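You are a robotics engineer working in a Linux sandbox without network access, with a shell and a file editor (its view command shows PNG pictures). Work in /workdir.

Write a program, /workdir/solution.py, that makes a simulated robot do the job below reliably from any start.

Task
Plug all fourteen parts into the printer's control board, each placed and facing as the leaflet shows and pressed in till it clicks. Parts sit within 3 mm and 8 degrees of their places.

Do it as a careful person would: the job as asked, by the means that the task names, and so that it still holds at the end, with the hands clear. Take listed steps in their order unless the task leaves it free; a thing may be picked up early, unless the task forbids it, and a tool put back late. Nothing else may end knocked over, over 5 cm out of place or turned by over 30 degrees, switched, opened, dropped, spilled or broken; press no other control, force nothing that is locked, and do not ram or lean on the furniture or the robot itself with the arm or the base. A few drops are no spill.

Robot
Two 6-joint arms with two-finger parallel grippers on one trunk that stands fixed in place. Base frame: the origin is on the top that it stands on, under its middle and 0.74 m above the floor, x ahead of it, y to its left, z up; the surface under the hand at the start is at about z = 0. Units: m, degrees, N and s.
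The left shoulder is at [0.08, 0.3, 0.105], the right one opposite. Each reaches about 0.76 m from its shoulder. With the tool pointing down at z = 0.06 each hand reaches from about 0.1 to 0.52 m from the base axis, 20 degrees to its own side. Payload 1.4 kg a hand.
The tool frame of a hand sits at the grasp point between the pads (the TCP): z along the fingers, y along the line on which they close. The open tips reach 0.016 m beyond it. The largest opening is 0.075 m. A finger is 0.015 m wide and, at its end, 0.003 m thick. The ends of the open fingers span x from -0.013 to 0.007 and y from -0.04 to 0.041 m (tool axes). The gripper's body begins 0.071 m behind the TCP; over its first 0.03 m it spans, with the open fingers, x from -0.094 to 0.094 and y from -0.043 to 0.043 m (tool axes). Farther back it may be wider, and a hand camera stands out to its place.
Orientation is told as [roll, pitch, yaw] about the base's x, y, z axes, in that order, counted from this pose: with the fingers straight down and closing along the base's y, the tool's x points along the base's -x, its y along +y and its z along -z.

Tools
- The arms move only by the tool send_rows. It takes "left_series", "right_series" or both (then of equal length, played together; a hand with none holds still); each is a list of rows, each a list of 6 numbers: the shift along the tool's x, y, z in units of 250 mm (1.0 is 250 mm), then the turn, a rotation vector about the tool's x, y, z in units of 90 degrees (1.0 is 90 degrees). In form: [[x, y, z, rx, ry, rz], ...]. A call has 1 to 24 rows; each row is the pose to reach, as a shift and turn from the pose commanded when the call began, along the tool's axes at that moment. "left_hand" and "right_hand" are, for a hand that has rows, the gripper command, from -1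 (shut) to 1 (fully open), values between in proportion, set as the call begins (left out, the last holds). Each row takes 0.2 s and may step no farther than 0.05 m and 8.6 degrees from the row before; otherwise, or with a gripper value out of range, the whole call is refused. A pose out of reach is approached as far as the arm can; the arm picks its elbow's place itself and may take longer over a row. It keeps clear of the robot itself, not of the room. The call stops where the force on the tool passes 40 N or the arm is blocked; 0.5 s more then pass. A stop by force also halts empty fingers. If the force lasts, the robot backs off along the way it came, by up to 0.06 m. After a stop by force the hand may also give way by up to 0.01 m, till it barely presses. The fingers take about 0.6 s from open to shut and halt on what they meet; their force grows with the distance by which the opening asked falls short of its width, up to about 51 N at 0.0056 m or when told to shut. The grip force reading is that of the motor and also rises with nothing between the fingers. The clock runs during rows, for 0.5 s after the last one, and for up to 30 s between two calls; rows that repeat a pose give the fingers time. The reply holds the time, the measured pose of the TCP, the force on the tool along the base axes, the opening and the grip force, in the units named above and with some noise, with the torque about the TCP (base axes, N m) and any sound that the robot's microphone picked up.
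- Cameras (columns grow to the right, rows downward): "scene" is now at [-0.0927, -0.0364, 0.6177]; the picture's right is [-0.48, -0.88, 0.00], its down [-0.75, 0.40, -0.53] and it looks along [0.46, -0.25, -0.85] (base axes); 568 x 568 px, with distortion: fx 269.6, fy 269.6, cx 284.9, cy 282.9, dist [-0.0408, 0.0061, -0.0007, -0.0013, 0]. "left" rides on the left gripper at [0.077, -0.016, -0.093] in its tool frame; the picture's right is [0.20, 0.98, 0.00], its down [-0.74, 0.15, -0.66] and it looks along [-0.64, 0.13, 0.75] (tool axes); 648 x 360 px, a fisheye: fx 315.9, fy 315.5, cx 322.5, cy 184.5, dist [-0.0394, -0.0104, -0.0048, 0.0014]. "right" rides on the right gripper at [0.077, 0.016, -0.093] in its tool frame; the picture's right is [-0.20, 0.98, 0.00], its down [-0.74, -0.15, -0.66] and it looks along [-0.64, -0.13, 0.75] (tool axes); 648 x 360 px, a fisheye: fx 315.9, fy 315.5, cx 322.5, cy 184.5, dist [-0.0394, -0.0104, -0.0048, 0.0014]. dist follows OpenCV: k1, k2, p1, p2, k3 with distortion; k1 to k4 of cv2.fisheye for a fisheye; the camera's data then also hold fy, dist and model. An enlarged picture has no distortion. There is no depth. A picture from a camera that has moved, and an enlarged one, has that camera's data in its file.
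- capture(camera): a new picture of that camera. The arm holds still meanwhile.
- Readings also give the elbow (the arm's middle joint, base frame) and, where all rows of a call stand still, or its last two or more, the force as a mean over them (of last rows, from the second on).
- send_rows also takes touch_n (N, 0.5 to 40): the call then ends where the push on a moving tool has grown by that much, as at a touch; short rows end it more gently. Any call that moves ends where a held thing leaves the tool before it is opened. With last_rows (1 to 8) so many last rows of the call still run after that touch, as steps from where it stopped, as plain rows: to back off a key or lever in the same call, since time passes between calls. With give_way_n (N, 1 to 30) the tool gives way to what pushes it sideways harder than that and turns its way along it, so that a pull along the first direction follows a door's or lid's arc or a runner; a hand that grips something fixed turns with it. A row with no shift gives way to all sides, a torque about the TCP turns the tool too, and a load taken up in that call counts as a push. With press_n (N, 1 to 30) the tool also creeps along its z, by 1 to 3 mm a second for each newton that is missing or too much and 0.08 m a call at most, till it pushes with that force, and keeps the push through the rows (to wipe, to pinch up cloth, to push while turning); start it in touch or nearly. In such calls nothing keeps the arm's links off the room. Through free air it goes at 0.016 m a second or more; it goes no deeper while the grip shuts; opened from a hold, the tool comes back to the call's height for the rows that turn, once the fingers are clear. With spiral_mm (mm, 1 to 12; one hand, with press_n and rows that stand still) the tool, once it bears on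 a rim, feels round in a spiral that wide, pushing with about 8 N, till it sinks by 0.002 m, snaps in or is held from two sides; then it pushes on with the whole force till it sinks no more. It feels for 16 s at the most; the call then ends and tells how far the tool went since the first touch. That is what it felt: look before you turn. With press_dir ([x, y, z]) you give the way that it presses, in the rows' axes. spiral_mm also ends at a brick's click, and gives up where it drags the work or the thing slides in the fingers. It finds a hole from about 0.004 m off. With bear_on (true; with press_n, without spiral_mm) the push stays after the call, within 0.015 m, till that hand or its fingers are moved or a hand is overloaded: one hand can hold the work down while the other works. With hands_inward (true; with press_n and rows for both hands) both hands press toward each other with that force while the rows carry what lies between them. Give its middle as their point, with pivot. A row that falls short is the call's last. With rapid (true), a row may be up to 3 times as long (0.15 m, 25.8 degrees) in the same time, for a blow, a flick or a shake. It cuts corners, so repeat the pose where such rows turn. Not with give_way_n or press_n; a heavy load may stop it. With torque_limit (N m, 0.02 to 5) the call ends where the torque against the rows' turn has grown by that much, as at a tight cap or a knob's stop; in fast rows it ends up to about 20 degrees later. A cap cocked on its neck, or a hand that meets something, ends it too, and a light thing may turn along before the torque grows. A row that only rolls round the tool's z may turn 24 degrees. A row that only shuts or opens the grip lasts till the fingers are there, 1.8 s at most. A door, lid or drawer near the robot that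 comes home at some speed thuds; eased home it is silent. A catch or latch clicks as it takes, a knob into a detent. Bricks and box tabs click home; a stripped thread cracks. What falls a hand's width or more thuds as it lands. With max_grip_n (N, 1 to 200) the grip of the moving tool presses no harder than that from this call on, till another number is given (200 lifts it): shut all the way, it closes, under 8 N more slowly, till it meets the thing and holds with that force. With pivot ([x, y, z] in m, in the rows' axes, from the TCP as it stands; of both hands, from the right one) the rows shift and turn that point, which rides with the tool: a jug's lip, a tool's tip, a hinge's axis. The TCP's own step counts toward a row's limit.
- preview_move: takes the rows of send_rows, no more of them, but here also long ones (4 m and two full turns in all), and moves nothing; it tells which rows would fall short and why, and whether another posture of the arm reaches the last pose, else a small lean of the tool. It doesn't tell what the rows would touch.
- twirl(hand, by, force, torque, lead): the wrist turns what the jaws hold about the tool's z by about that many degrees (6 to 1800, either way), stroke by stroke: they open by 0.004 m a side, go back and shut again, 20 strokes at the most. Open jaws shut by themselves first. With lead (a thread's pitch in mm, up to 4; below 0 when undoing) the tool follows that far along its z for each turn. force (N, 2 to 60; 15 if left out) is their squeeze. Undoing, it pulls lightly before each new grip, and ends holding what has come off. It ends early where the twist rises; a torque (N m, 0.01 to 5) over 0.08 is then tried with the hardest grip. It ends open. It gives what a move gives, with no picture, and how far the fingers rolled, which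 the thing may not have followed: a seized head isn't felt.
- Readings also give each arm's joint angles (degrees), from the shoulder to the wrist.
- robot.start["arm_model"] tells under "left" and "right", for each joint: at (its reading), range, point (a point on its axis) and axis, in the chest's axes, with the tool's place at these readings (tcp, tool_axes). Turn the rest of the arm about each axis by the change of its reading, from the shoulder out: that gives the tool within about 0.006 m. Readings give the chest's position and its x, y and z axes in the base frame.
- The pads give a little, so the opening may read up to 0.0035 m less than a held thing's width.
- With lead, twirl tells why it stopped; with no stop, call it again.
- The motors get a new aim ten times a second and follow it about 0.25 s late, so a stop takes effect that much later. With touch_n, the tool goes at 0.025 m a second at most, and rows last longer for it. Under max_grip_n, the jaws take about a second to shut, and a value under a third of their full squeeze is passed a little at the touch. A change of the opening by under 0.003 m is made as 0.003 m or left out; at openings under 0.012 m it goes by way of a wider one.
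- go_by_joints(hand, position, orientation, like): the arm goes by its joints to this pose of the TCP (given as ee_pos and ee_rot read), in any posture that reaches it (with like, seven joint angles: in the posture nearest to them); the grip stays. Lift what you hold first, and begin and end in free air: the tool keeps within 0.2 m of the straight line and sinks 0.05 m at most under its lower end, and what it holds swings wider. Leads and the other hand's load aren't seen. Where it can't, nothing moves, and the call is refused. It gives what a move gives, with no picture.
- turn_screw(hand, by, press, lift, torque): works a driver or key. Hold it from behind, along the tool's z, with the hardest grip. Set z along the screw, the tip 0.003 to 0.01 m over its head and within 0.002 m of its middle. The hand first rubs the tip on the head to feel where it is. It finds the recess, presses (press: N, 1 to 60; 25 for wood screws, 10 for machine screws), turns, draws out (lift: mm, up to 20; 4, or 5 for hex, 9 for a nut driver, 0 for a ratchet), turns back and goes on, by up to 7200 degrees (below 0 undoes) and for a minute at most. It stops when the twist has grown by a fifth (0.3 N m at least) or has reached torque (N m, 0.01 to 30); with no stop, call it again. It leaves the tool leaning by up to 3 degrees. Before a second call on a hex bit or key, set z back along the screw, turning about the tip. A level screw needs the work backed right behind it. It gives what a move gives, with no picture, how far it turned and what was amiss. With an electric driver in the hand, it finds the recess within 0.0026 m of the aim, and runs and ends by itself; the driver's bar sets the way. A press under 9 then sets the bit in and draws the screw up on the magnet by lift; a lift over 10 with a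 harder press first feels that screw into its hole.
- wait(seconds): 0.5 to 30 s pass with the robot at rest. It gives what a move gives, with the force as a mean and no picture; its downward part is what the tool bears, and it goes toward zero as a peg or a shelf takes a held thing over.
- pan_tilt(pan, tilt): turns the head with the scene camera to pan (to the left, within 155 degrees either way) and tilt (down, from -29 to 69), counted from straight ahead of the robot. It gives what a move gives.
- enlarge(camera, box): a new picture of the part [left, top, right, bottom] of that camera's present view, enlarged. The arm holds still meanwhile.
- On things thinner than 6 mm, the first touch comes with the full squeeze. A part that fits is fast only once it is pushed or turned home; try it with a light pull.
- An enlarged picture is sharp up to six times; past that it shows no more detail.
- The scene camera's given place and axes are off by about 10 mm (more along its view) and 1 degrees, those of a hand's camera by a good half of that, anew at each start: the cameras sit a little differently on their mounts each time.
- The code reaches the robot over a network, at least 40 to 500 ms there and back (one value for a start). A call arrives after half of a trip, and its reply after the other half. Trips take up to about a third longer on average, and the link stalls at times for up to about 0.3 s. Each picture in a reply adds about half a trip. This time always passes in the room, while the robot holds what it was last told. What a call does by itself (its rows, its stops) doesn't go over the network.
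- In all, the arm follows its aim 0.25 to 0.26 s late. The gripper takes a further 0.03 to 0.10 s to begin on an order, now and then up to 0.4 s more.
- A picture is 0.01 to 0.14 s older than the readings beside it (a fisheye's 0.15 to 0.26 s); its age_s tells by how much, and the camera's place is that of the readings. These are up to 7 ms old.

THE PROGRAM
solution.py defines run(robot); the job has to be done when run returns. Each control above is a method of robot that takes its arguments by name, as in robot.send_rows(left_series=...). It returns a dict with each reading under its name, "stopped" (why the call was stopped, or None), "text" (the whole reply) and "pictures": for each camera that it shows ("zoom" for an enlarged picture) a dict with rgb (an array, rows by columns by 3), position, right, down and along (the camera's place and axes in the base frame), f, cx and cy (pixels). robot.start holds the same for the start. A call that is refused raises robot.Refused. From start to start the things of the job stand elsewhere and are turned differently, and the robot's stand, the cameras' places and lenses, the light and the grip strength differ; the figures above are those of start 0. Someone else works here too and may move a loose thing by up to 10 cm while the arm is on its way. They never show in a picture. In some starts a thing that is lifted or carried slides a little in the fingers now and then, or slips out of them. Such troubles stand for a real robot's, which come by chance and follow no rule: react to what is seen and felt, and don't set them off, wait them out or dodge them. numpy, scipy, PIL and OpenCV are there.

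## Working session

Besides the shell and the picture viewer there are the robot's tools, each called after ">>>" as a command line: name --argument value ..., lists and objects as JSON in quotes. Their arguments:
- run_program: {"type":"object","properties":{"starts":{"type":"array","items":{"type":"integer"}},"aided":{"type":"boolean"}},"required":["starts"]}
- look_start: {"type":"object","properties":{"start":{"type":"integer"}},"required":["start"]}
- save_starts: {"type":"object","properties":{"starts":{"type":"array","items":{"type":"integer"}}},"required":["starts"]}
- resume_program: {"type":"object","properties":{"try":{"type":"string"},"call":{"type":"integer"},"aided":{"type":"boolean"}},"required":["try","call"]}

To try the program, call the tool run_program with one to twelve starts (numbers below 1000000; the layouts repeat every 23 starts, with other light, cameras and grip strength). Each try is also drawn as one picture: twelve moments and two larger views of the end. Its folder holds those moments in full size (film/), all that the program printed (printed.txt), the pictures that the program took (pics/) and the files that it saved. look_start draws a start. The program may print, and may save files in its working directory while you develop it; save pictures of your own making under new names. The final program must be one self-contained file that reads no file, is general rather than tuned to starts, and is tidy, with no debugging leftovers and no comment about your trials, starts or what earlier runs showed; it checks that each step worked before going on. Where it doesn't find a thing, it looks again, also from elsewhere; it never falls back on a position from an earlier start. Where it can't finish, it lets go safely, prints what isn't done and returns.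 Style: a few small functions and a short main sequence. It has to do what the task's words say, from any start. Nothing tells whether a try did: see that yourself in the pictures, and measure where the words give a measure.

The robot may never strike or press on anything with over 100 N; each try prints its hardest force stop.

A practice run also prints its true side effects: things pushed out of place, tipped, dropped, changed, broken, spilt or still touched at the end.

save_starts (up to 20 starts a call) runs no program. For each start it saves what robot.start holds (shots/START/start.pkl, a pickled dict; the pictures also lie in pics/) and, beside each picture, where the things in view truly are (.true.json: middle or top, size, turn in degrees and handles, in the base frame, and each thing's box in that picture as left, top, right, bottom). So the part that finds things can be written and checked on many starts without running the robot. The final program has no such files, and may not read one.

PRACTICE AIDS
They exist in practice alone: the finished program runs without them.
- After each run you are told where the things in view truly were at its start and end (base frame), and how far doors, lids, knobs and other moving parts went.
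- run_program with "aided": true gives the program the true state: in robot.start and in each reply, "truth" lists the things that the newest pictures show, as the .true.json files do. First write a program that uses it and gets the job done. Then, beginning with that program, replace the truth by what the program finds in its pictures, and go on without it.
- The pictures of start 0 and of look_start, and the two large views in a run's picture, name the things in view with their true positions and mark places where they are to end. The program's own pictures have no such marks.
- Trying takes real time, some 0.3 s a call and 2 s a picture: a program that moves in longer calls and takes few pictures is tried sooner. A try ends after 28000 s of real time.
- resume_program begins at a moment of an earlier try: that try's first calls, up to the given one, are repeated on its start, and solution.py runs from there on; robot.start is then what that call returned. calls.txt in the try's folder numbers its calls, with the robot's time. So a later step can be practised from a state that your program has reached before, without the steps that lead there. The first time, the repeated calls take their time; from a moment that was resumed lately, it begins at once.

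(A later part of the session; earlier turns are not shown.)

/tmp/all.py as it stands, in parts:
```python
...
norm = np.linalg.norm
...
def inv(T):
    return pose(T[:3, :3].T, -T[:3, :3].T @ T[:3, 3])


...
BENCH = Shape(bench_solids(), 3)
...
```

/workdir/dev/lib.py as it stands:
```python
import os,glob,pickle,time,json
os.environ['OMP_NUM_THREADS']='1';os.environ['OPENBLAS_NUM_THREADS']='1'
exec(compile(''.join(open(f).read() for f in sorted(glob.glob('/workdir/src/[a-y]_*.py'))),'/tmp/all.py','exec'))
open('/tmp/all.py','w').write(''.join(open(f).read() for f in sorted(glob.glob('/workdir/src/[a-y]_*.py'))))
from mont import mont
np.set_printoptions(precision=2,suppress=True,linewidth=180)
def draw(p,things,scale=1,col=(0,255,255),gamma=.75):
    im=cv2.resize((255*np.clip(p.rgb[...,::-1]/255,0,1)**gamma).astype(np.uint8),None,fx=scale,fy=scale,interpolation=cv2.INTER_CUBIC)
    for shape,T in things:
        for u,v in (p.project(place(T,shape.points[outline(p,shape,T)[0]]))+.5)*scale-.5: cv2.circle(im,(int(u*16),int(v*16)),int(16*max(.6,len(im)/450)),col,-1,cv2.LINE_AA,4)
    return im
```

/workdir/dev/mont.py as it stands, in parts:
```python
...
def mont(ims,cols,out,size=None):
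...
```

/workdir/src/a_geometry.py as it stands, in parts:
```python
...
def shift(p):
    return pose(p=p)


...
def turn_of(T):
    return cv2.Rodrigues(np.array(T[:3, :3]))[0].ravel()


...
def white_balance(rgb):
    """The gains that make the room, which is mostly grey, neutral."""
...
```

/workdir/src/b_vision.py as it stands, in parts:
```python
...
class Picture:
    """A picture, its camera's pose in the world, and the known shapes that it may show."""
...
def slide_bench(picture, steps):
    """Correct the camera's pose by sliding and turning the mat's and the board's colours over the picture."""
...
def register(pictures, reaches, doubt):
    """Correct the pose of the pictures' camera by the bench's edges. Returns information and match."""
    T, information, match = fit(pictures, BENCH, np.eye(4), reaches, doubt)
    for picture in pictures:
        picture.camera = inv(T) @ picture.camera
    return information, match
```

```bash
cd /workdir; cat dev/kin2.py; cat dev/kmodel.py; cat dev/base.py; cat dev/e5.py
```

```text
def spin(axis,a):
    a=np.asarray(a,float);R=np.zeros(a.shape+(3,3));i,j=(axis+1)%3,(axis+2)%3
    R[...,axis,axis]=1;R[...,i,i]=R[...,j,j]=np.cos(a);R[...,j,i]=np.sin(a);R[...,i,j]=-np.sin(a);return R
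R0=np.array([[0,0,1],[0,1,0],[-1,0,0.]])
def fk(q):
    R1=spin(2,q[0]);R2=R1@spin(1,q[1]);R4=R2@spin(1,q[2]);R5=R4@spin(1,q[3]);R=R5@spin(2,q[4])@spin(0,q[5])@R0
    return pose(R,R1@[20,0,105]+R2@[0,0,264]+R4@[245,0,60]+R5@[74,0,0]+R@[44,0,166.3])
def ik(T):
    R=T[:3,:3];w=T[:3,3]-R@[44,0,166.3];q1=np.arctan2(w[1],w[0]);M=spin(2,-q1)@R@R0.T
    q6=np.arcsin(M[1,0]);q7=np.arctan2(-M[1,2],M[1,1]);p=np.arctan2(-M[2,0],M[0,0])
    x=np.hypot(w[0],w[1])-20-74*np.cos(p);z=w[2]-105+74*np.sin(p);d=np.hypot(x,z);L=np.hypot(245,60)
    q2=np.arctan2(x,z)-np.arccos((d*d+264**2-L*L)/(2*d*264));q4=np.arccos((d*d-264**2-L*L)/(2*264*L))-np.arctan2(245,60)
    return np.array([q1,q2,q4,p-q2-q4,q6,q7])
from geo import *
from scipy.optimize import least_squares
S=pickle.load(open('../shots/0/start.pkl','rb'));ch=Chain(S,'right')
def grav(q):
    T,J,P=ch.fk(q,True);A=J[3:].T
    cs=[(P[1]+P[2])/2,(P[2]+P[3])/2,(P[3]+P[4])/2,P[5],app(T,np.array([-40,0,-100.]))];ms=[1.47,.98,.47,.4,.7]
    return np.array([sum(m*np.cross(c-P[j],[0,0,-9.81e-3])@A[j] for k,(c,m) in enumerate(zip(cs,ms)) if k+1>=j) for j in range(6)])
def cam(e,x,X0):
    if 'g' not in e: e['g']=grav(e['q']);e['fk']=inv(ch.fk(e['q']))@e['T']
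    return nudge(np.eye(4),np.r_[x[18:21],np.radians(x[21:24])],np.array([60,-300,0.]))@ch.fk(e['q']+np.radians(x[6:12]+x[12:18]*e['g']))@e['fk']@nudge(np.eye(4),np.r_[x[:3],np.radians(x[3:6])])@X0
SIG=np.array([4,4,4,.6,.6,.6]+[2]*6+[.01,.2,.2,1,1,1]+[2,2,2,.3,.3,.3])
def fitk(L,C,X0):
    def res(x):
        D=[X0@inv(cam(e,x,X0))@c@inv(X0) for e,c in zip(L,C)]
        return np.r_[np.concatenate([np.r_[d[:3,3]/.3,np.degrees(vec(d))/.1] for d in D]),x/SIG]
    s=least_squares(res,np.zeros(24),loss='soft_l1');r=s.fun[:-24].reshape(-1,6)
    return s.x,r*[.3,.3,.3,.1,.1,.1]
if __name__=='__main__':
    np.set_printoptions(precision=2,suppress=True,linewidth=170)
    L=[e for e in pickle.load(open('../runs/007_start0/log.pkl','rb')) if e['box'] is not None and e['cam']=='right']
    par,Ts=pickle.load(open('board.pkl','rb'));C=[]
    for T in Ts:
        k=inv(T);k[:3,3]*=1.003;C.append(pose(p=[258,-350,19.6])@k)
    X0=inv(L[0]['T'])@cam_pose(L[0]);x,r=fitk(L,C,X0);print(x.reshape(4,6),r.std(0))
    L=pickle.load(open('../runs/008_start0/log.pkl','rb'))
    pickle.dump([cam(e,x,X0) for e in L],open('c008.pkl','wb'))
import numpy as np, cv2, pickle, time
from scipy.spatial.transform import Rotation as Rot
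DOWN=np.diag([-1.,1.,-1.])
def pose(R=np.eye(3),p=(0,0,0)):
    T=np.eye(4);T[:3,:3]=R;T[:3,3]=p;return T
def rotv(v): return cv2.Rodrigues(np.asarray(v,float))[0]
def vec(R): return Rot.from_matrix(R[:3,:3]).as_rotvec()
def inv(T): return pose(T[:3,:3].T,-T[:3,:3].T@T[:3,3])
def app(T,P): return P@T[:3,:3].T+T[:3,3]
def rot_of(e): return Rot.from_euler('xyz',e,degrees=True).as_matrix()@DOWN
def eul_of(R): return Rot.from_matrix(R[:3,:3]@DOWN).as_euler('xyz',degrees=True)
IDX=[0,1,3,4,5,6]
class Chain:
    def __init__(s,start,side):
        m=start['arm_model'][side];ch=np.array(start['chest position'])*1000
        s.at=np.radians(m['at'])[IDX];s.lo,s.hi=np.radians(m['range'])[IDX].T
        s.pt=np.array(m['point'])[IDX]*1000+ch
        s.ax=np.array(m['axis'])[IDX];s.ax/=np.linalg.norm(s.ax,axis=1)[:,None]
        s.T0=pose(Rot.from_matrix(np.array(m['tool_axes']).T).as_matrix(),np.array(m['tcp'])*1000+ch)
    def fk(s,q,jac=False):
        R=np.eye(3);t=np.zeros(3);P=[];A=[]
        for p,a,d in zip(s.pt,s.ax,q-s.at):
            P.append(R@p+t);A.append(R@a)
            Ri=rotv(a*d);t=t+R@(p-Ri@p);R=R@Ri
        T=pose(R,t)@s.T0
        if not jac: return T
        P=np.array(P);A=np.array(A)
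        return T,np.hstack([np.cross(A,T[:3,3]-P),A]).T,P
    def ik(s,T,q=None,margin=np.radians(2)):
        if q is None:
            q=s.at.copy();d=T[:2,3]-s.pt[0,:2];q[0]=np.arctan2(d[1],d[0])*s.ax[0,2]
        W=np.array([1,1,1,150,150,150.])
        for i in range(40):
            C,J,_=s.fk(q,True)
            e=np.r_[T[:3,3]-C[:3,3],cv2.Rodrigues(T[:3,:3]@C[:3,:3].T)[0].ravel()]*W
            if np.linalg.norm(e)<0.05: return q
            J=J*W[:,None]
            dq=np.linalg.solve(J.T@J+20*np.eye(6),J.T@e)
            q=np.clip(q+dq*min(1,0.5/abs(dq).max()),s.lo+margin,s.hi-margin)
        return None
LOG=[]
class Arm:
    def __init__(s,robot,side):
        s.robot=robot;s.side=side;s.ch=Chain(robot.start,side);s.take(robot.start)
    def take(s,r):
        s.r=r;s.T=pose(rot_of(r[s.side+'_ee_rot']),np.array(r[s.side+'_ee_pos'])*1000)
        s.q=np.radians(r[s.side+'_joint angles'])[IDX];s.opening=r[s.side+'_opening']*1000
        s.F=np.array(r.get(s.side+'_mean force',r[s.side+'_ft_force']))
        return r
    def rows(s,poses,opening=None,**kw):
        I=inv(s.T);rows=[[float(v) for v in np.r_[(I@P)[:3,3]/250,vec(I@P)/(np.pi/2)]] for P in poses]
        kw[s.side+'_series']=rows
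        if opening is not None: kw[s.side+'_hand']=float(np.clip(opening/37.5-1,-1,1))
        return s.take(s.robot.send_rows(**kw))
    def line(s,T,step=30,turn=6,hold=0,**kw):
        d=T[:3,3]-s.T[:3,3];w=vec(T@inv(s.T))
        n=int(max(1,np.ceil(np.linalg.norm(d)/step),np.ceil(np.degrees(np.linalg.norm(w))/turn)))
        P=[pose(rotv(w*k/n)@s.T[:3,:3],s.T[:3,3]+d*k/n) for k in range(1,n+1)]+[T]*hold
        while P:
            r=s.rows(P[:24],**kw);P=P[24:]
            if r['stopped']: break
        return r
    def joints(s,q,**kw):
        q0=s.q.copy();n=1
        while True:
            P=[s.ch.fk(q0+(q-q0)*k/n) for k in range(n+1)]
            if all(np.linalg.norm(a[:3,3]-b[:3,3])<35 and np.linalg.norm(vec(a@inv(b)))<np.radians(7) for a,b in zip(P,P[1:])): break
            n+=1
        P=P[1:]
        while P:
            s.T=s.ch.fk(s.q) if False else s.T
            try: r=s.rows(P[:24],**kw)
            except s.robot.Refused: r=s.line(P[0]); P=P[1:]; continue
            P=P[24:]
            if r['stopped']: break
        return r
def cam_pose(p): return pose(Rot.from_matrix(np.array([p['right'],p['down'],p['along']]).T).as_matrix(),np.array(p['position'])*1000)
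def project(p,X):
    if 'dist' not in p: return X[...,:2]/X[...,2:]*p['f']+[p['cx'],p['cy']]
    k=p['dist'];xy=X[...,:2]
    if p['model']=='fisheye':
        r=np.linalg.norm(xy,axis=-1,keepdims=True)+1e-9;t=np.arctan2(r,X[...,2:]);t2=t*t
        xy=xy/r*t*(1+t2*(k[0]+t2*(k[1]+t2*(k[2]+t2*k[3]))))
    else:
        xy=xy/X[...,2:];x,y=xy[...,:1],xy[...,1:];r2=x*x+y*y
        xy=xy*(1+r2*(k[0]+r2*(k[1]+r2*k[4])))+np.concatenate([2*k[2]*x*y+k[3]*(r2+2*x*x),k[2]*(r2+2*y*y)+2*k[3]*x*y],-1)
    return xy*[p['f'],p['fy']]+[p['cx'],p['cy']]
def shot(robot,cam,box=None,arm=None,tag=None):
    if box is None: p=robot.capture(camera=cam)['pictures'][cam]
    else: p=robot.enlarge(camera=cam,box=[int(round(b)) for b in box])['pictures']['zoom']
    e=dict(p);e['cam']=cam;e['tag']=tag;e['box']=box
    if arm: e.update(T=arm.T.copy(),q=arm.q.copy(),opening=arm.opening,F=arm.F.copy())
    LOG.append(e);return e
def save(): pickle.dump(LOG,open('log.pkl','wb'))
def box_round(p,C,P,pad=0,W=648,H=360):
    uv=project(p,app(inv(C),P));lo=uv.min(0)-pad;hi=uv.max(0)+pad
    return [max(0,lo[0]),max(0,lo[1]),min(W,hi[0]),min(H,hi[1])]
np.set_printoptions(precision=2,suppress=True,linewidth=200)
def run(robot):
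    a=Arm(robot,'right');rng=np.random.default_rng(0);B=pose(p=[60,-300,0]);log=[]
    BAND=np.radians([.35,1.,.9,.6,.6,.55])*[1,1,-1,1,1,1]
    st={}
    def send(Q,**kw):
        I=inv(st['cmd']);P=[B@fk(q) for q in Q];st['cmd']=P[-1]
        return a.take(robot.send_rows(right_series=[list(np.r_[(I@N)[:3,3]/250,vec(I@N)/(np.pi/2)]) for N in P],**kw))
    V={'none':[0,0],'a':list(np.linspace(2,.6,10)*(-1)**np.arange(10))+[0],'b':list(np.linspace(2.2,.7,20)*(-1)**np.arange(20))+[0],'c':list(np.repeat(np.linspace(1.6,.6,10)*(-1)**np.arange(10),2))+[0],
       'd':list(np.linspace(3,1,20)*(-1)**np.arange(20))+[0]}
    for T in (pose(DOWN,[300,-300,90]),pose(rot_of([0,0,80]),[220,-290,90])):
        r=a.take(robot.go_by_joints(hand='right',position=list(T[:3,3]/1000),orientation=list(eul_of(T))));st['cmd']=T;q0=ik(inv(B)@T)
        for name,w in V.items():
            E=[];EQ=[];E2=[]
            for k in range(7):
                N=pose(p=rng.normal(0,2,3))@T;q=ik(inv(B)@N)
                send([q+rng.choice([-1,1],6)*np.radians(2)]*2+[q+BAND*x for x in w]);E.append(a.T[:3,3]-N[:3,3]);eq=ik(inv(B)@a.T)-q;EQ.append(np.degrees(eq))
                if name!='none':
                    send([q-eq+BAND*x for x in w[len(w)//3:]]);E2.append(a.T[:3,3]-N[:3,3])
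            print(name,'mean',np.mean(E,0),'sd',np.std(E,0),'joint mean',np.mean(EQ,0),'sd',np.std(EQ,0),'second',np.sqrt(np.mean(np.square(E2),0)) if E2 else '')
```

View /workdir/start0/pics/000_scene.png

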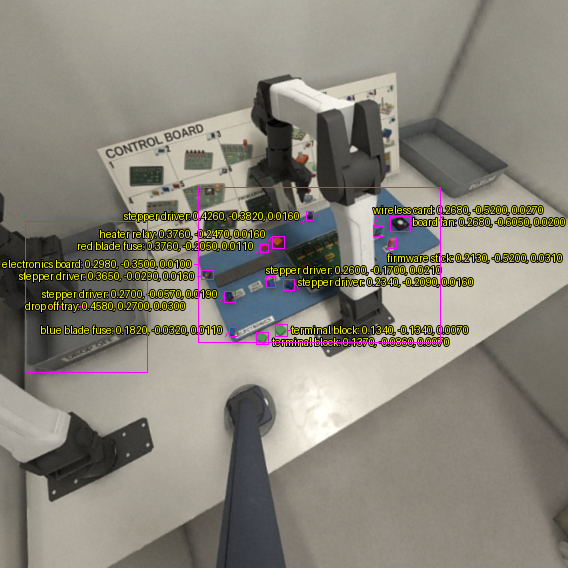

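```bash
cd /workdir; cat dev/t2.py; cat dev/mont.py; cat dev/pl.py; python3 -c "
import json
d=json.load(open('shots/0/pics/000_scene.true.json'))
print(type(d));
for t in (d if isinstance(d,list) else d.get('things',d)): print(t)
" | cut -c1-330; ls shots/0 shots/0/pics; ls runs/011_start0 runs/011_start0/film
```

```text
from lib import *
L0=pickle.load(open('../runs/008_start0/log.pkl','rb'));S=pickle.load(open('../shots/0/start.pkl','rb'));g=white_balance(S['pictures']['right']['rgb'])
L=[e for e in L0 if not isinstance(e['tag'],tuple)][1::2];C=pickle.load(open('c008b.pkl','rb'))['C']
tg=dict(driver=(234,-209,16),driver2=(426,-382,16),relay=(376,-247,16),fuse=(376,-205,11),term=(137,-86,7),card=(268,-520,27),stick=(213,-520,31),fan=(268,-605,20))
K=dict(driver=DRIVER,driver2=DRIVER,relay=RELAY,fuse=FUSES[0],term=TERMINAL,card=CARD,stick=STICK,fan=FAN);ims=[];B=shift((-258,350,0))
for n,c in tg.items():
    k=K[n];c=place(B,np.array(c,float));t=time.time();templates(k);t1=time.time()
    for e,cam in zip(L,C):
        if e['tag']!=n: continue
        p=Picture(e,g,B@cam,[(BENCH,np.eye(4))]);r=best_poses([p],k,guesses(p,k,c+[3,-3,1],8,8));T=r[0][2]
        print(n,[round(a[0]) for a in r],round(r[0][0]/r[0][1],2),place(T,k.centre)-c,T[:3,2],T[:3,1]);ims.append(draw(p,[(k,T)]))
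    print('time',round(t1-t,1),round((time.time()-t1)/7,2))
mont(ims,10,'/tmp/a.png',190)
import sys,cv2,numpy as np
def mont(ims,cols,out,size=None):
    ims=[cv2.imread(i) if isinstance(i,str) else i for i in ims]
    if size: ims=[cv2.resize(i,(size,int(round(size*i.shape[0]/i.shape[1]))),interpolation=cv2.INTER_AREA if i.shape[1]>size else cv2.INTER_CUBIC) for i in ims]
    h=max(i.shape[0] for i in ims);w=max(i.shape[1] for i in ims)
    rows=(len(ims)+cols-1)//cols
    M=np.zeros((rows*h,cols*w,3),np.uint8)
    for k,i in enumerate(ims):
        M[k//cols*h:k//cols*h+i.shape[0],k%cols*w:k%cols*w+i.shape[1]]=i
    cv2.imwrite(out,M)
if __name__=='__main__':
    mont(sys.argv[4:],int(sys.argv[2]),sys.argv[1],int(sys.argv[3]) or None)
import numpy as np,cv2
def plot(series,size=(520,230),title='',xs=None):
    W,H=size;im=np.full((H,W,3),255,np.uint8);lo=min(np.min(s) for s in series);hi=max(np.max(s) for s in series)+1e-9
    cols=[(200,0,0),(0,0,220),(0,150,0),(0,140,200),(150,0,150),(0,0,0)]
    y=lambda v:(H-8-(np.asarray(v)-lo)/(hi-lo)*(H-26))
    if lo<0<hi: cv2.line(im,(0,int(y(0))),(W,int(y(0))),(190,190,190))
    for s,c in zip(series,cols):
        x=np.linspace(5,W-5,len(s));P=np.stack([x,y(s)],1).astype(np.int32);cv2.polylines(im,[P],False,c,1,cv2.LINE_AA)
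    cv2.putText(im,f'{title} {lo:.2f}..{hi:.2f}',(4,13),0,.45,(0,0,0));cv2.rectangle(im,(0,0),(W-1,H-1),(0,0,0));return im
<class 'dict'>
{'name': 'stepper driver', 'centre': [0.365, -0.029, 0.016], 'size': [0.015, 0.02, 0.024], 'yaw': 32.0, 'tilt': 90, 'foot_top_z': [0.008, 0.023], 'box': [201, 270, 213, 279]}
{'name': 'stepper driver', 'centre': [0.27, -0.057, 0.019], 'size': [0.015, 0.02, 0.024], 'yaw': 84.0, 'tilt': 90, 'foot_top_z': [0.008, 0.03], 'box': [224, 291, 235, 302]}
{'name': 'stepper driver', 'centre': [0.26, -0.17, 0.021], 'size': [0.015, 0.02, 0.024], 'yaw': 180.0, 'tilt': 127, 'foot_top_z': [0.007, 0.034], 'box': [266, 276, 275, 287]}
{'name': 'stepper driver', 'centre': [0.234, -0.209, 0.016], 'size': [0.015, 0.02, 0.024], 'yaw': -167.0, 'tilt': 90, 'foot_top_z': [0.008, 0.023], 'box': [283, 279, 294, 290]}
{'name': 'stepper driver', 'centre': [0.426, -0.382, 0.016], 'size': [0.015, 0.02, 0.024], 'yaw': -50.0, 'tilt': 90, 'foot_top_z': [0.008, 0.023], 'box': [306, 211, 313, 220]}
{'name': 'red blade fuse', 'centre': [0.376, -0.205, 0.011], 'size': [0.019, 0.005, 0.019], 'yaw': 104.0, 'tilt': 90, 'foot_top_z': [0.008, 0.013], 'box': [260, 244, 268, 252]}
{'name': 'blue blade fuse', 'centre': [0.182, -0.032, 0.011], 'size': [0.019, 0.005, 0.019], 'yaw': 150.0, 'tilt': 90, 'foot_top_z': [0.008, 0.013], 'box': [229, 327, 237, 336]}
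{'name': 'yellow blade fuse', 'centre': [0.355, -0.469, 0.011], 'size': [0.019, 0.005, 0.019], 'yaw': 95.0, 'tilt': 90, 'foot_top_z': [0.008, 0.013]}
{'name': 'terminal block', 'centre': [0.134, -0.134, 0.007], 'size': [0.022, 0.014, 0.019], 'yaw': 107.0, 'tilt': 90, 'foot_top_z': [0.0, 0.014], 'box': [275, 324, 287, 336]}
{'name': 'terminal block', 'centre': [0.137, -0.086, 0.007], 'size': [0.022, 0.014, 0.019], 'yaw': -145.0, 'tilt': 90, 'foot_top_z': [0.0, 0.014], 'box': [256, 332, 268, 344]}
{'name': 'heater relay', 'centre': [0.376, -0.247, 0.016], 'size': [0.016, 0.023, 0.03], 'yaw': -113.0, 'tilt': 90, 'foot_top_z': [0.008, 0.024], 'box': [272, 236, 284, 248]}
{'name': 'wireless card', 'centre': [0.268, -0.52, 0.027], 'size': [0.024, 0.006, 0.034], 'yaw': -90.0, 'tilt': 0, 'foot_top_z': [0.01, 0.044], 'box': [373, 226, 383, 236]}
{'name': 'firmware stick', 'centre': [0.213, -0.52, 0.031], 'size': [0.018, 0.009, 0.042], 'yaw': -90.0, 'tilt': 0, 'foot_top_z': [0.01, 0.052], 'box': [387, 237, 396, 248]}
{'name': 'board fan', 'centre': [0.268, -0.605, 0.02], 'size': [0.04, 0.04, 0.01], 'yaw': -90.0, 'tilt': 0, 'foot_top_z': [0.015, 0.025], 'box': [390, 216, 410, 231]}
{'name': 'drop off tray', 'centre': [0.458, 0.27, 0.03], 'size': [0.24, 0.36, 0.06], 'yaw': -90.0, 'tilt': 0, 'foot_top_z': [0.0, 0.06], 'box': [25, 221, 147, 372]}
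{'name': 'electronics board', 'centre': [0.298, -0.35, 0.01], 'size': [0.66, 0.28, 0.019], 'yaw': -90.0, 'tilt': 0, 'foot_top_z': [0.0, 0.019], 'box': [198, 187, 440, 342]}
shots/0:
pics
start.pkl

shots/0/pics:
000_left.json
000_left.png
000_left.true.json
000_right.json
000_right.png
000_right.true.json
000_scene.json
000_scene.png
000_scene.true.json
runs/011_start0:
calls.txt
film
film.png
pics
printed.txt
solution.py

runs/011_start0/film:
00_0s.png
01_24s.png
02_41s.png
03_67s.png
04_103s.png
05_138s.png
06_165s.png
07_213s.png
08_270s.png
09_337s.png
10_400s.png
11_480s.png
```

```bash
cd /workdir/dev; cat > s1.py <<'E'
from lib import *
for s in range(20):
    S=pickle.load(open(f'../shots/{s}/start.pkl','rb'));th={}
    for c in ('scene','right','left'):
        for t in json.load(open(f'../shots/{s}/pics/000_{c}.true.json'))['things']: th[t['name'],tuple(t['centre'])]=t
    th=list(th.values());b=[t for t in th if t['name']=='electronics board'][0];o=np.array(b['centre'])*1000*[1,1,0]-[40,0,0]
    L=[t for t in th if any(k in t['name'] for k in('driver','fuse','relay','terminal'))];P=np.array([t['centre'] for t in L])*1000
    r=norm(P[:,:2]-[60,-300],axis=1);D=norm(P[:,None,:2]-P[:,:2],axis=2)+np.eye(len(P))*999
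    p=Picture(S['pictures']['scene'],white_balance(S['pictures']['scene']['rgb']));p.camera=shift((-280,260,0))@p.told
    t=time.time();slide_bench(p,(45,15,5));t1=time.time();c0=(p.told@inv(p.camera))[:3,3]
    I,m=register([p],(12,8,5,3,2),(15,1.5));W=p.told@inv(p.camera)
    print(s,len(L),o[:2],'r',np.sort(r).round()[[0,1,-3,-2,-1]],'near',np.sort(D.min(1)).round()[[0,2,4]],'tilt',sorted(t['tilt'] for t in L if t['tilt']!=90),'head',S['head pan, tilt'],'|',(c0-o).round(),(W[:3,3]-o).round(),np.degrees(turn_of(W)).round(1),round(m,2),round(t1-t,1),round(time.time()-t1,1))
E
python3 s1.py
```

```text
0 11 [ 258. -350.] r [182. 196. 340. 375. 408.] near [42. 47. 48.] tilt [127] head [-28.4, 58.3] | [ -8. -10.   0.] [-13. -11.   5.] [-0.2  0.3 -1.2] 0.29 0.6 0.4
1 11 [ 258. -350.] r [ 74. 230. 346. 381. 393.] near [34. 56. 75.] tilt [74, 75] head [-30.0, 50.6] | [-13.  -5.   0.] [-21.  -5.   9.] [0.1 0.6 0. ] 0.31 0.2 0.4
2 11 [ 308. -300.] r [166. 229. 437. 452. 460.] near [42. 43. 47.] tilt [] head [-26.2, 52.3] | [  7. -15.   0.] [  5. -13.   5.] [-0.8  0.  -0.3] 0.36 0.2 0.4Traceback (most recent call last):
  File "/workdir/dev/s1.py", line 6, in <module>
    th=list(th.values());b=[t for t in th if t['name']=='electronics board'][0];o=np.array(b['centre'])*1000*[1,1,0]-[40,0,0]
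                           ~~~~~~~~~~~~~~~~~~~~~~~~~~~~~~~~~~~~~~~~~~~~~~~~~^^^
IndexError: list index out of range
```

```bash
cd /workdir/dev; cat > s1.py <<'E'
from lib import *
ims=[]
for s in range(20):
    S=pickle.load(open(f'../shots/{s}/start.pkl','rb'));th={}
    for c in ('scene','right','left'):
        for t in json.load(open(f'../shots/{s}/pics/000_{c}.true.json'))['things']: th[t['name'],tuple(t['centre'])]=t
    th=list(th.values());b=[t for t in th if t['name']=='electronics board'];o=np.array(b[0]['centre'])*1000*[1,1,0]-[40,0,0] if b else np.zeros(3)
    L=[t for t in th if any(k in t['name'] for k in('driver','fuse','relay','terminal'))];P=np.array([t['centre'] for t in L])*1000
    r=norm(P[:,:2]-[60,-300],axis=1);D=norm(P[:,None,:2]-P[:,:2],axis=2)+np.eye(len(P))*999
    p=Picture(S['pictures']['scene'],white_balance(S['pictures']['scene']['rgb']));p.camera=shift((-280,260,0))@p.told
    t=time.time();slide_bench(p,(45,15,5));t1=time.time();c0=(p.told@inv(p.camera))[:3,3]
    I,m=register([p],(12,8,5,3,2),(15,1.5));W=p.told@inv(p.camera)
    print(s,len(L),o[:2],'r',np.sort(r).round()[[0,1,-3,-2,-1]],'near',np.sort(D.min(1)).round()[[0,2,4]],'tilt',sorted(t['tilt'] for t in L if t['tilt']!=90),'head',S['head pan, tilt'],'|',(c0-o).round(),(W[:3,3]-o).round(),np.degrees(turn_of(W)).round(1),round(m,2))
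    ims.append(draw(p,[(BENCH,np.eye(4))],col=(0,0,255)))
mont(ims,5,'/tmp/a.png',380)
E
python3 s1.py
```

```text
0 11 [ 258. -350.] r [182. 196. 340. 375. 408.] near [42. 47. 48.] tilt [127] head [-28.4, 58.3] | [ -8. -10.   0.] [-13. -11.   5.] [-0.2  0.3 -1.2] 0.29
1 11 [ 258. -350.] r [ 74. 230. 346. 381. 393.] near [34. 56. 75.] tilt [74, 75] head [-30.0, 50.6] | [-13.  -5.   0.] [-21.  -5.   9.] [0.1 0.6 0. ] 0.31
2 11 [ 308. -300.] r [166. 229. 437. 452. 460.] near [42. 43. 47.] tilt [] head [-26.2, 52.3] | [  7. -15.   0.] [  5. -13.   5.] [-0.8  0.  -0.3] 0.36
3 11 [0. 0.] r [ 96. 127. 482. 498. 552.] near [50. 69. 71.] tilt [] head [-11.8, 60.0] | [ 270. -155.   -0.] [ 272. -154.  -11.] [-0.1 -0.8 -0.5] 0.39
4 11 [ 308. -300.] r [247. 293. 407. 425. 474.] near [40. 40. 53.] tilt [52] head [-23.1, 61.1] | [-13.  -0.   0.] [  4.  -5. -22.] [0.2 0.6 0.2] 0.33
5 11 [ 258. -350.] r [208. 245. 386. 408. 425.] near [37. 39. 54.] tilt [] head [-38.2, 65.2] | [-1. 11.  0.] [-5.  9.  2.] [ 0.4 -0.   0.3] 0.31
6 10 [ 258. -350.] r [176. 315. 369. 384. 388.] near [38. 56. 58.] tilt [] head [-35.2, 56.9] | [-13.  -0.   0.] [-9. -5. -9.] [0.7 1.  0.3] 0.31
7 11 [ 258. -350.] r [198. 224. 374. 402. 427.] near [46. 58. 78.] tilt [] head [-32.4, 55.0] | [ 3. -8. -0.] [-11.  -2.  17.] [-0.4  0.  -0.7] 0.32
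8 11 [ 258. -350.] r [140. 250. 370. 399. 408.] near [43. 62. 64.] tilt [] head [-32.1, 48.3] | [13. 11. -0.] [ 1. 15. 16.] [ 0.4 -0.5 -0.1] 0.3
9 11 [ 258. -350.] r [169. 174. 335. 353. 368.] near [41. 49. 49.] tilt [0] head [-38.5, 49.2] | [  7. -20.   0.] [  3. -22.   6.] [-0.6 -0.1 -1.2] 0.3
10 11 [ 308. -200.] r [212. 315. 500. 526. 548.] near [42. 62. 67.] tilt [] head [-13.5, 51.5] | [ 2. 15.  0.] [ 6. 14. -7.] [-0.   0.3  0.6] 0.36
11 11 [0. 0.] r [164. 271. 419. 467. 493.] near [39. 56. 82.] tilt [108, 112, 116] head [-31.4, 61.4] | [ 302. -304.    0.] [ 314. -310.  -18.] [-0.7  0.5  0.4] 0.4
12 11 [ 258. -350.] r [146. 182. 328. 348. 369.] near [41. 44. 44.] tilt [] head [-28.5, 51.5] | [ 6. 36. -0.] [ 9. 29. -2.] [2.3 0.4 0.1] 0.32
13 11 [ 258. -350.] r [188. 219. 373. 376. 433.] near [44. 62. 64.] tilt [95] head [-31.7, 51.8] | [12. -4. -0.] [12. -8. -4.] [ 0.5 -0.8 -1.2] 0.32
14 11 [ 258. -350.] r [136. 228. 363. 396. 414.] near [29. 43. 48.] tilt [99] head [-32.5, 48.0] | [-8. -6. -0.] [ -0. -14. -17.] [ 0.1  1.  -1.3] 0.31
15 11 [ 258. -350.] r [ 86. 162. 382. 385. 401.] near [74. 77. 78.] tilt [74, 91, 180] head [-35.6, 61.5] | [ 17. -10.  -0.] [ 13. -13.   3.] [-0.1 -0.8 -0.6] 0.31
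16 11 [ 308. -200.] r [148. 305. 539. 552. 600.] near [40. 45. 49.] tilt [0, 96, 116] head [-23.1, 52.4] | [7. 0. 0.] [11. -1. -4.] [ 0.1 -0.8 -0.1] 0.35
17 11 [ 308. -300.] r [232. 289. 437. 470. 485.] near [58. 61. 62.] tilt [79] head [-25.8, 57.2] | [-9. 19. -0.] [ -1.  15. -11.] [0.3 0.3 0.5] 0.36
18 11 [ 258. -350.] r [150. 197. 369. 373. 374.] near [34. 50. 56.] tilt [0, 83] head [-38.8, 49.8] | [ 2.  5. -0.] [ 4. -2. -5.] [0.5 0.2 1.3] 0.3
19 11 [ 258. -350.] r [184. 253. 388. 398. 414.] near [40. 48. 48.] tilt [68] head [-37.2, 52.3] | [ 7.  0. -0.] [-5.  7. 15.] [ 0.5 -0.2 -0.2] 0.32
```

View /tmp/a.png

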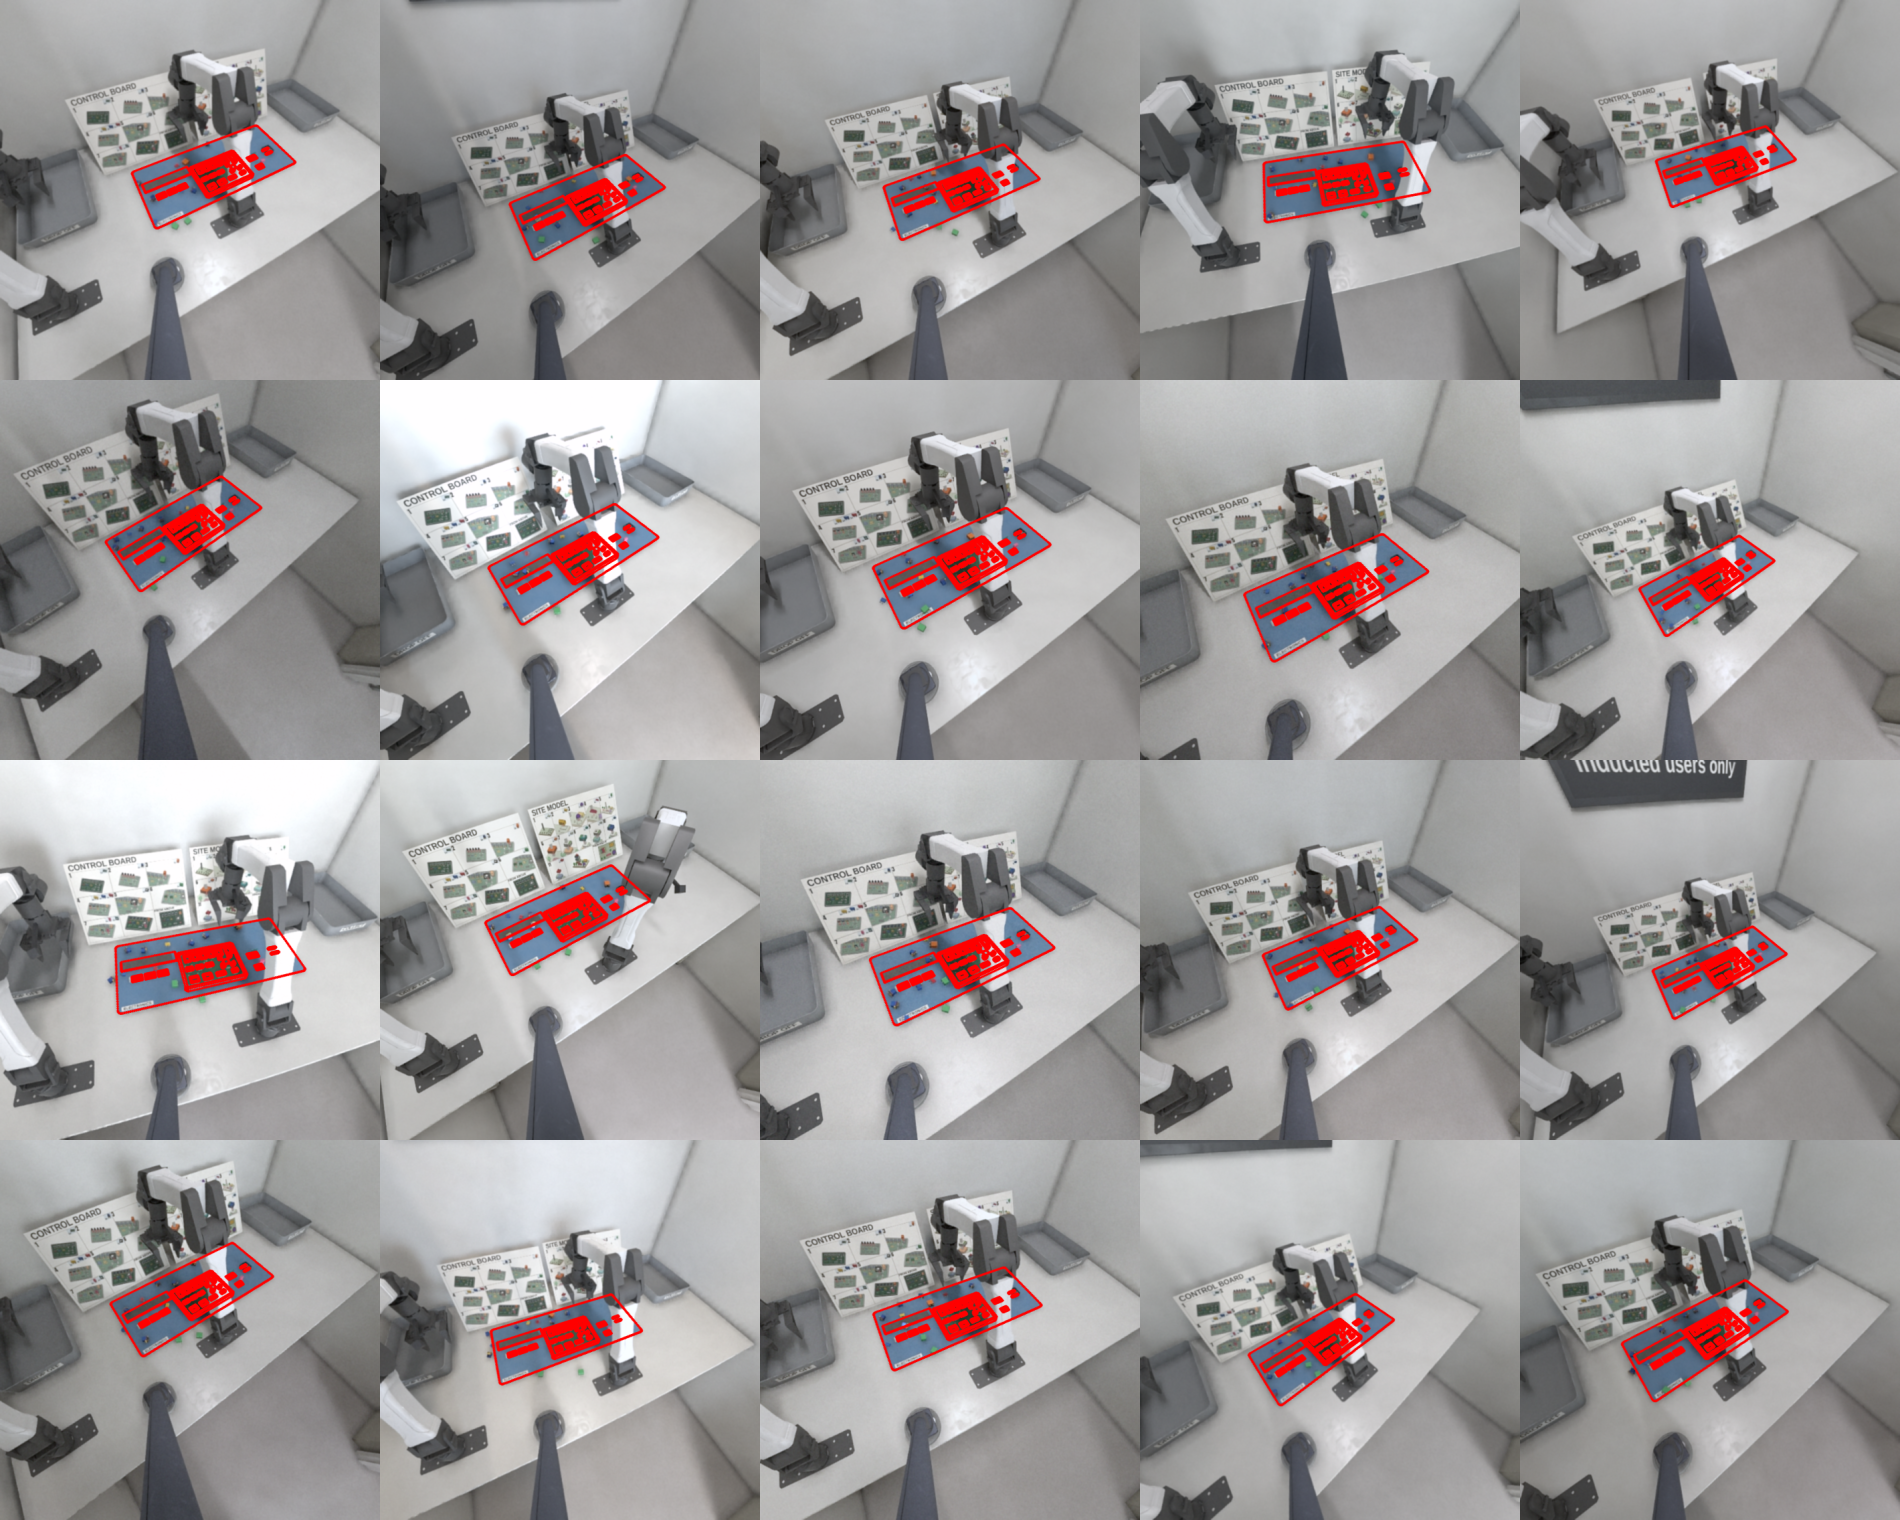

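```bash
cd /workdir; ls runs/008_start0/pics | head -12; cat runs/008_start0/pics/$(ls runs/008_start0/pics | grep zoom.json | head -1); echo; head -8 runs/008_start0/calls.txt | cut -c1-250; tail -5 runs/011_start0/printed.txt | cut -c1-300; df -h /workdir | tail -1; python3 -c "
import pickle
for s in (11,3):
  S=pickle.load(open(f'shots/{s}/start.pkl','rb'))
  print({k:v for k,v in S.items() if k not in('pictures','arm_model','text')})
import cv2,glob
print({cv2.imread(f).shape for f in glob.glob('runs/00[345]*/pics/*zoom.png')})
"
```

```text
000_left.json
000_left.png
000_right.json
000_right.png
000_scene.json
000_scene.png
005_right.json
005_right.png
006_zoom.json
006_zoom.png
007_zoom.json
007_zoom.png
{"position": [0.0977, -0.0842, 0.1689], "right": [-0.8532, 0.5215, 0.0013], "down": [0.402, 0.6562, 0.6385], "along": [0.3322, 0.5453, -0.7696], "f": 635.6, "cx": 301.7, "cy": 185.5, "age_s": 0.202}
1 3.3 s send_rows
2 4.5 s send_rows
3 6.2 s send_rows
4 6.5 s capture
5 6.8 s enlarge
6 7.2 s enlarge
7 7.7 s enlarge
8 9.8 s send_rows
none mean [-1.92 -0.48 -1.06] sd [5.03 1.61 3.5 ] joint mean [-0.27  0.04  0.23  0.18  0.28 -0.03] sd [0.52 0.57 0.82 0.73 0.57 0.48] second 
a mean [-1.3  -0.58 -1.13] sd [1.57 1.22 2.03] joint mean [ 0.01  0.06  0.26  0.04 -0.07  0.04] sd [0.1  0.11 0.47 0.3  0.36 0.1 ] second [0.54 0.34 0.5 ]
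b mean [-1.17 -0.01 -1.07] sd [1.42 1.11 1.14] joint mean [0.04 0.05 0.23 0.01 0.07 0.09] sd [0.14 0.13 0.34 0.17 0.27 0.11] second [0.52 0.72 0.78]
c mean [-0.71 -0.56 -0.98] sd [0.19 0.35 0.45] joint mean [-0.06  0.    0.25 -0.06 -0.05 -0.09] sd [0.08 0.09 0.06 0.09 0.05 0.08] second [0.64 0.47 0.71]
d mean [-1.09 -1.06 -0.77] sd [0.75 0.71 0.64] joint mean [-0.15 -0.    0.21  0.08 -0.09 -0.06] sd [0.15 0.09 0.19 0.11 0.15 0.13] second [0.92 0.53 1.33]
/dev/vda        252G  2.0G   80G   3% /
{'stopped': None, 'time': 0.0, 'left_ee_pos': [0.398, 0.2941, 0.1164], 'left_ee_rot': [-0.6, 0.1, 0.1], 'left_ft_force': [-0.7, -1.1, -0.1], 'left_ft_torque': [0.0, 0.02, 0.03], 'left_opening': 0.075, 'left_gripper_force': 0.1, 'left_joint angles': [0.6, 24.8, 0.0, 76.3, 79.1, 89.4, 0.7], 'left_elbow': [0.1912, 0.299, 0.3452], 'right_ee_pos': [0.1592, -0.5377, 0.1249], 'right_ee_rot': [0.4, 1.0, -0.5], 'right_ft_force': [0.0, 0.7, 0.1], 'right_ft_torque': [0.03, 0.01, -0.01], 'right_opening': 0.075, 'right_gripper_force': 0.2, 'right_joint angles': [-58.6, 1.9, 0.0, 102.8, 76.1, 90.6, -58.1], 'right_elbow': [0.075, -0.3251, 0.3689], 'chest position': [-0.0001, -0.0001, 0.105], 'chest axes': [[1.0, 0.0, 0.0], [0.0, 1.0, 0.0], [0.0, 0.0, 1.0]], 'head pan, tilt': [-31.4, 61.4]}
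{'stopped': None, 'time': 0.0, 'left_ee_pos': [0.3977, 0.294, 0.1169], 'left_ee_rot': [-0.7, 0.3, 0.2], 'left_ft_force': [-0.4, 0.3, 0.2], 'left_ft_torque': [0.0, -0.01, 0.0], 'left_opening': 0.075, 'left_gripper_force': 0.0, 'left_joint angles': [0.6, 24.8, 0.0, 76.1, 79.4, 89.3, 0.8], 'left_elbow': [0.191, 0.2991, 0.345], 'right_ee_pos': [0.3974, -0.2939, 0.1251], 'right_ee_rot': [0.8, 0.7, -0.2], 'right_ft_force': [0.3, -0.5, 0.6], 'right_ft_torque': [-0.02, 0.05, 0.01], 'right_opening': 0.075, 'right_gripper_force': 0.0, 'right_joint angles': [0.5, 25.4, 0.0, 73.6, 81.7, 89.2, 0.7], 'right_elbow': [0.1929, -0.299, 0.344], 'chest position': [0.0001, -0.0002, 0.1051], 'chest axes': [[1.0, 0.0, 0.0], [0.0, 1.0, 0.0], [0.0, 0.0, 1.0]], 'head pan, tilt': [-11.8, 60.0]}
{(568, 568, 3), (648, 648, 3)}
```

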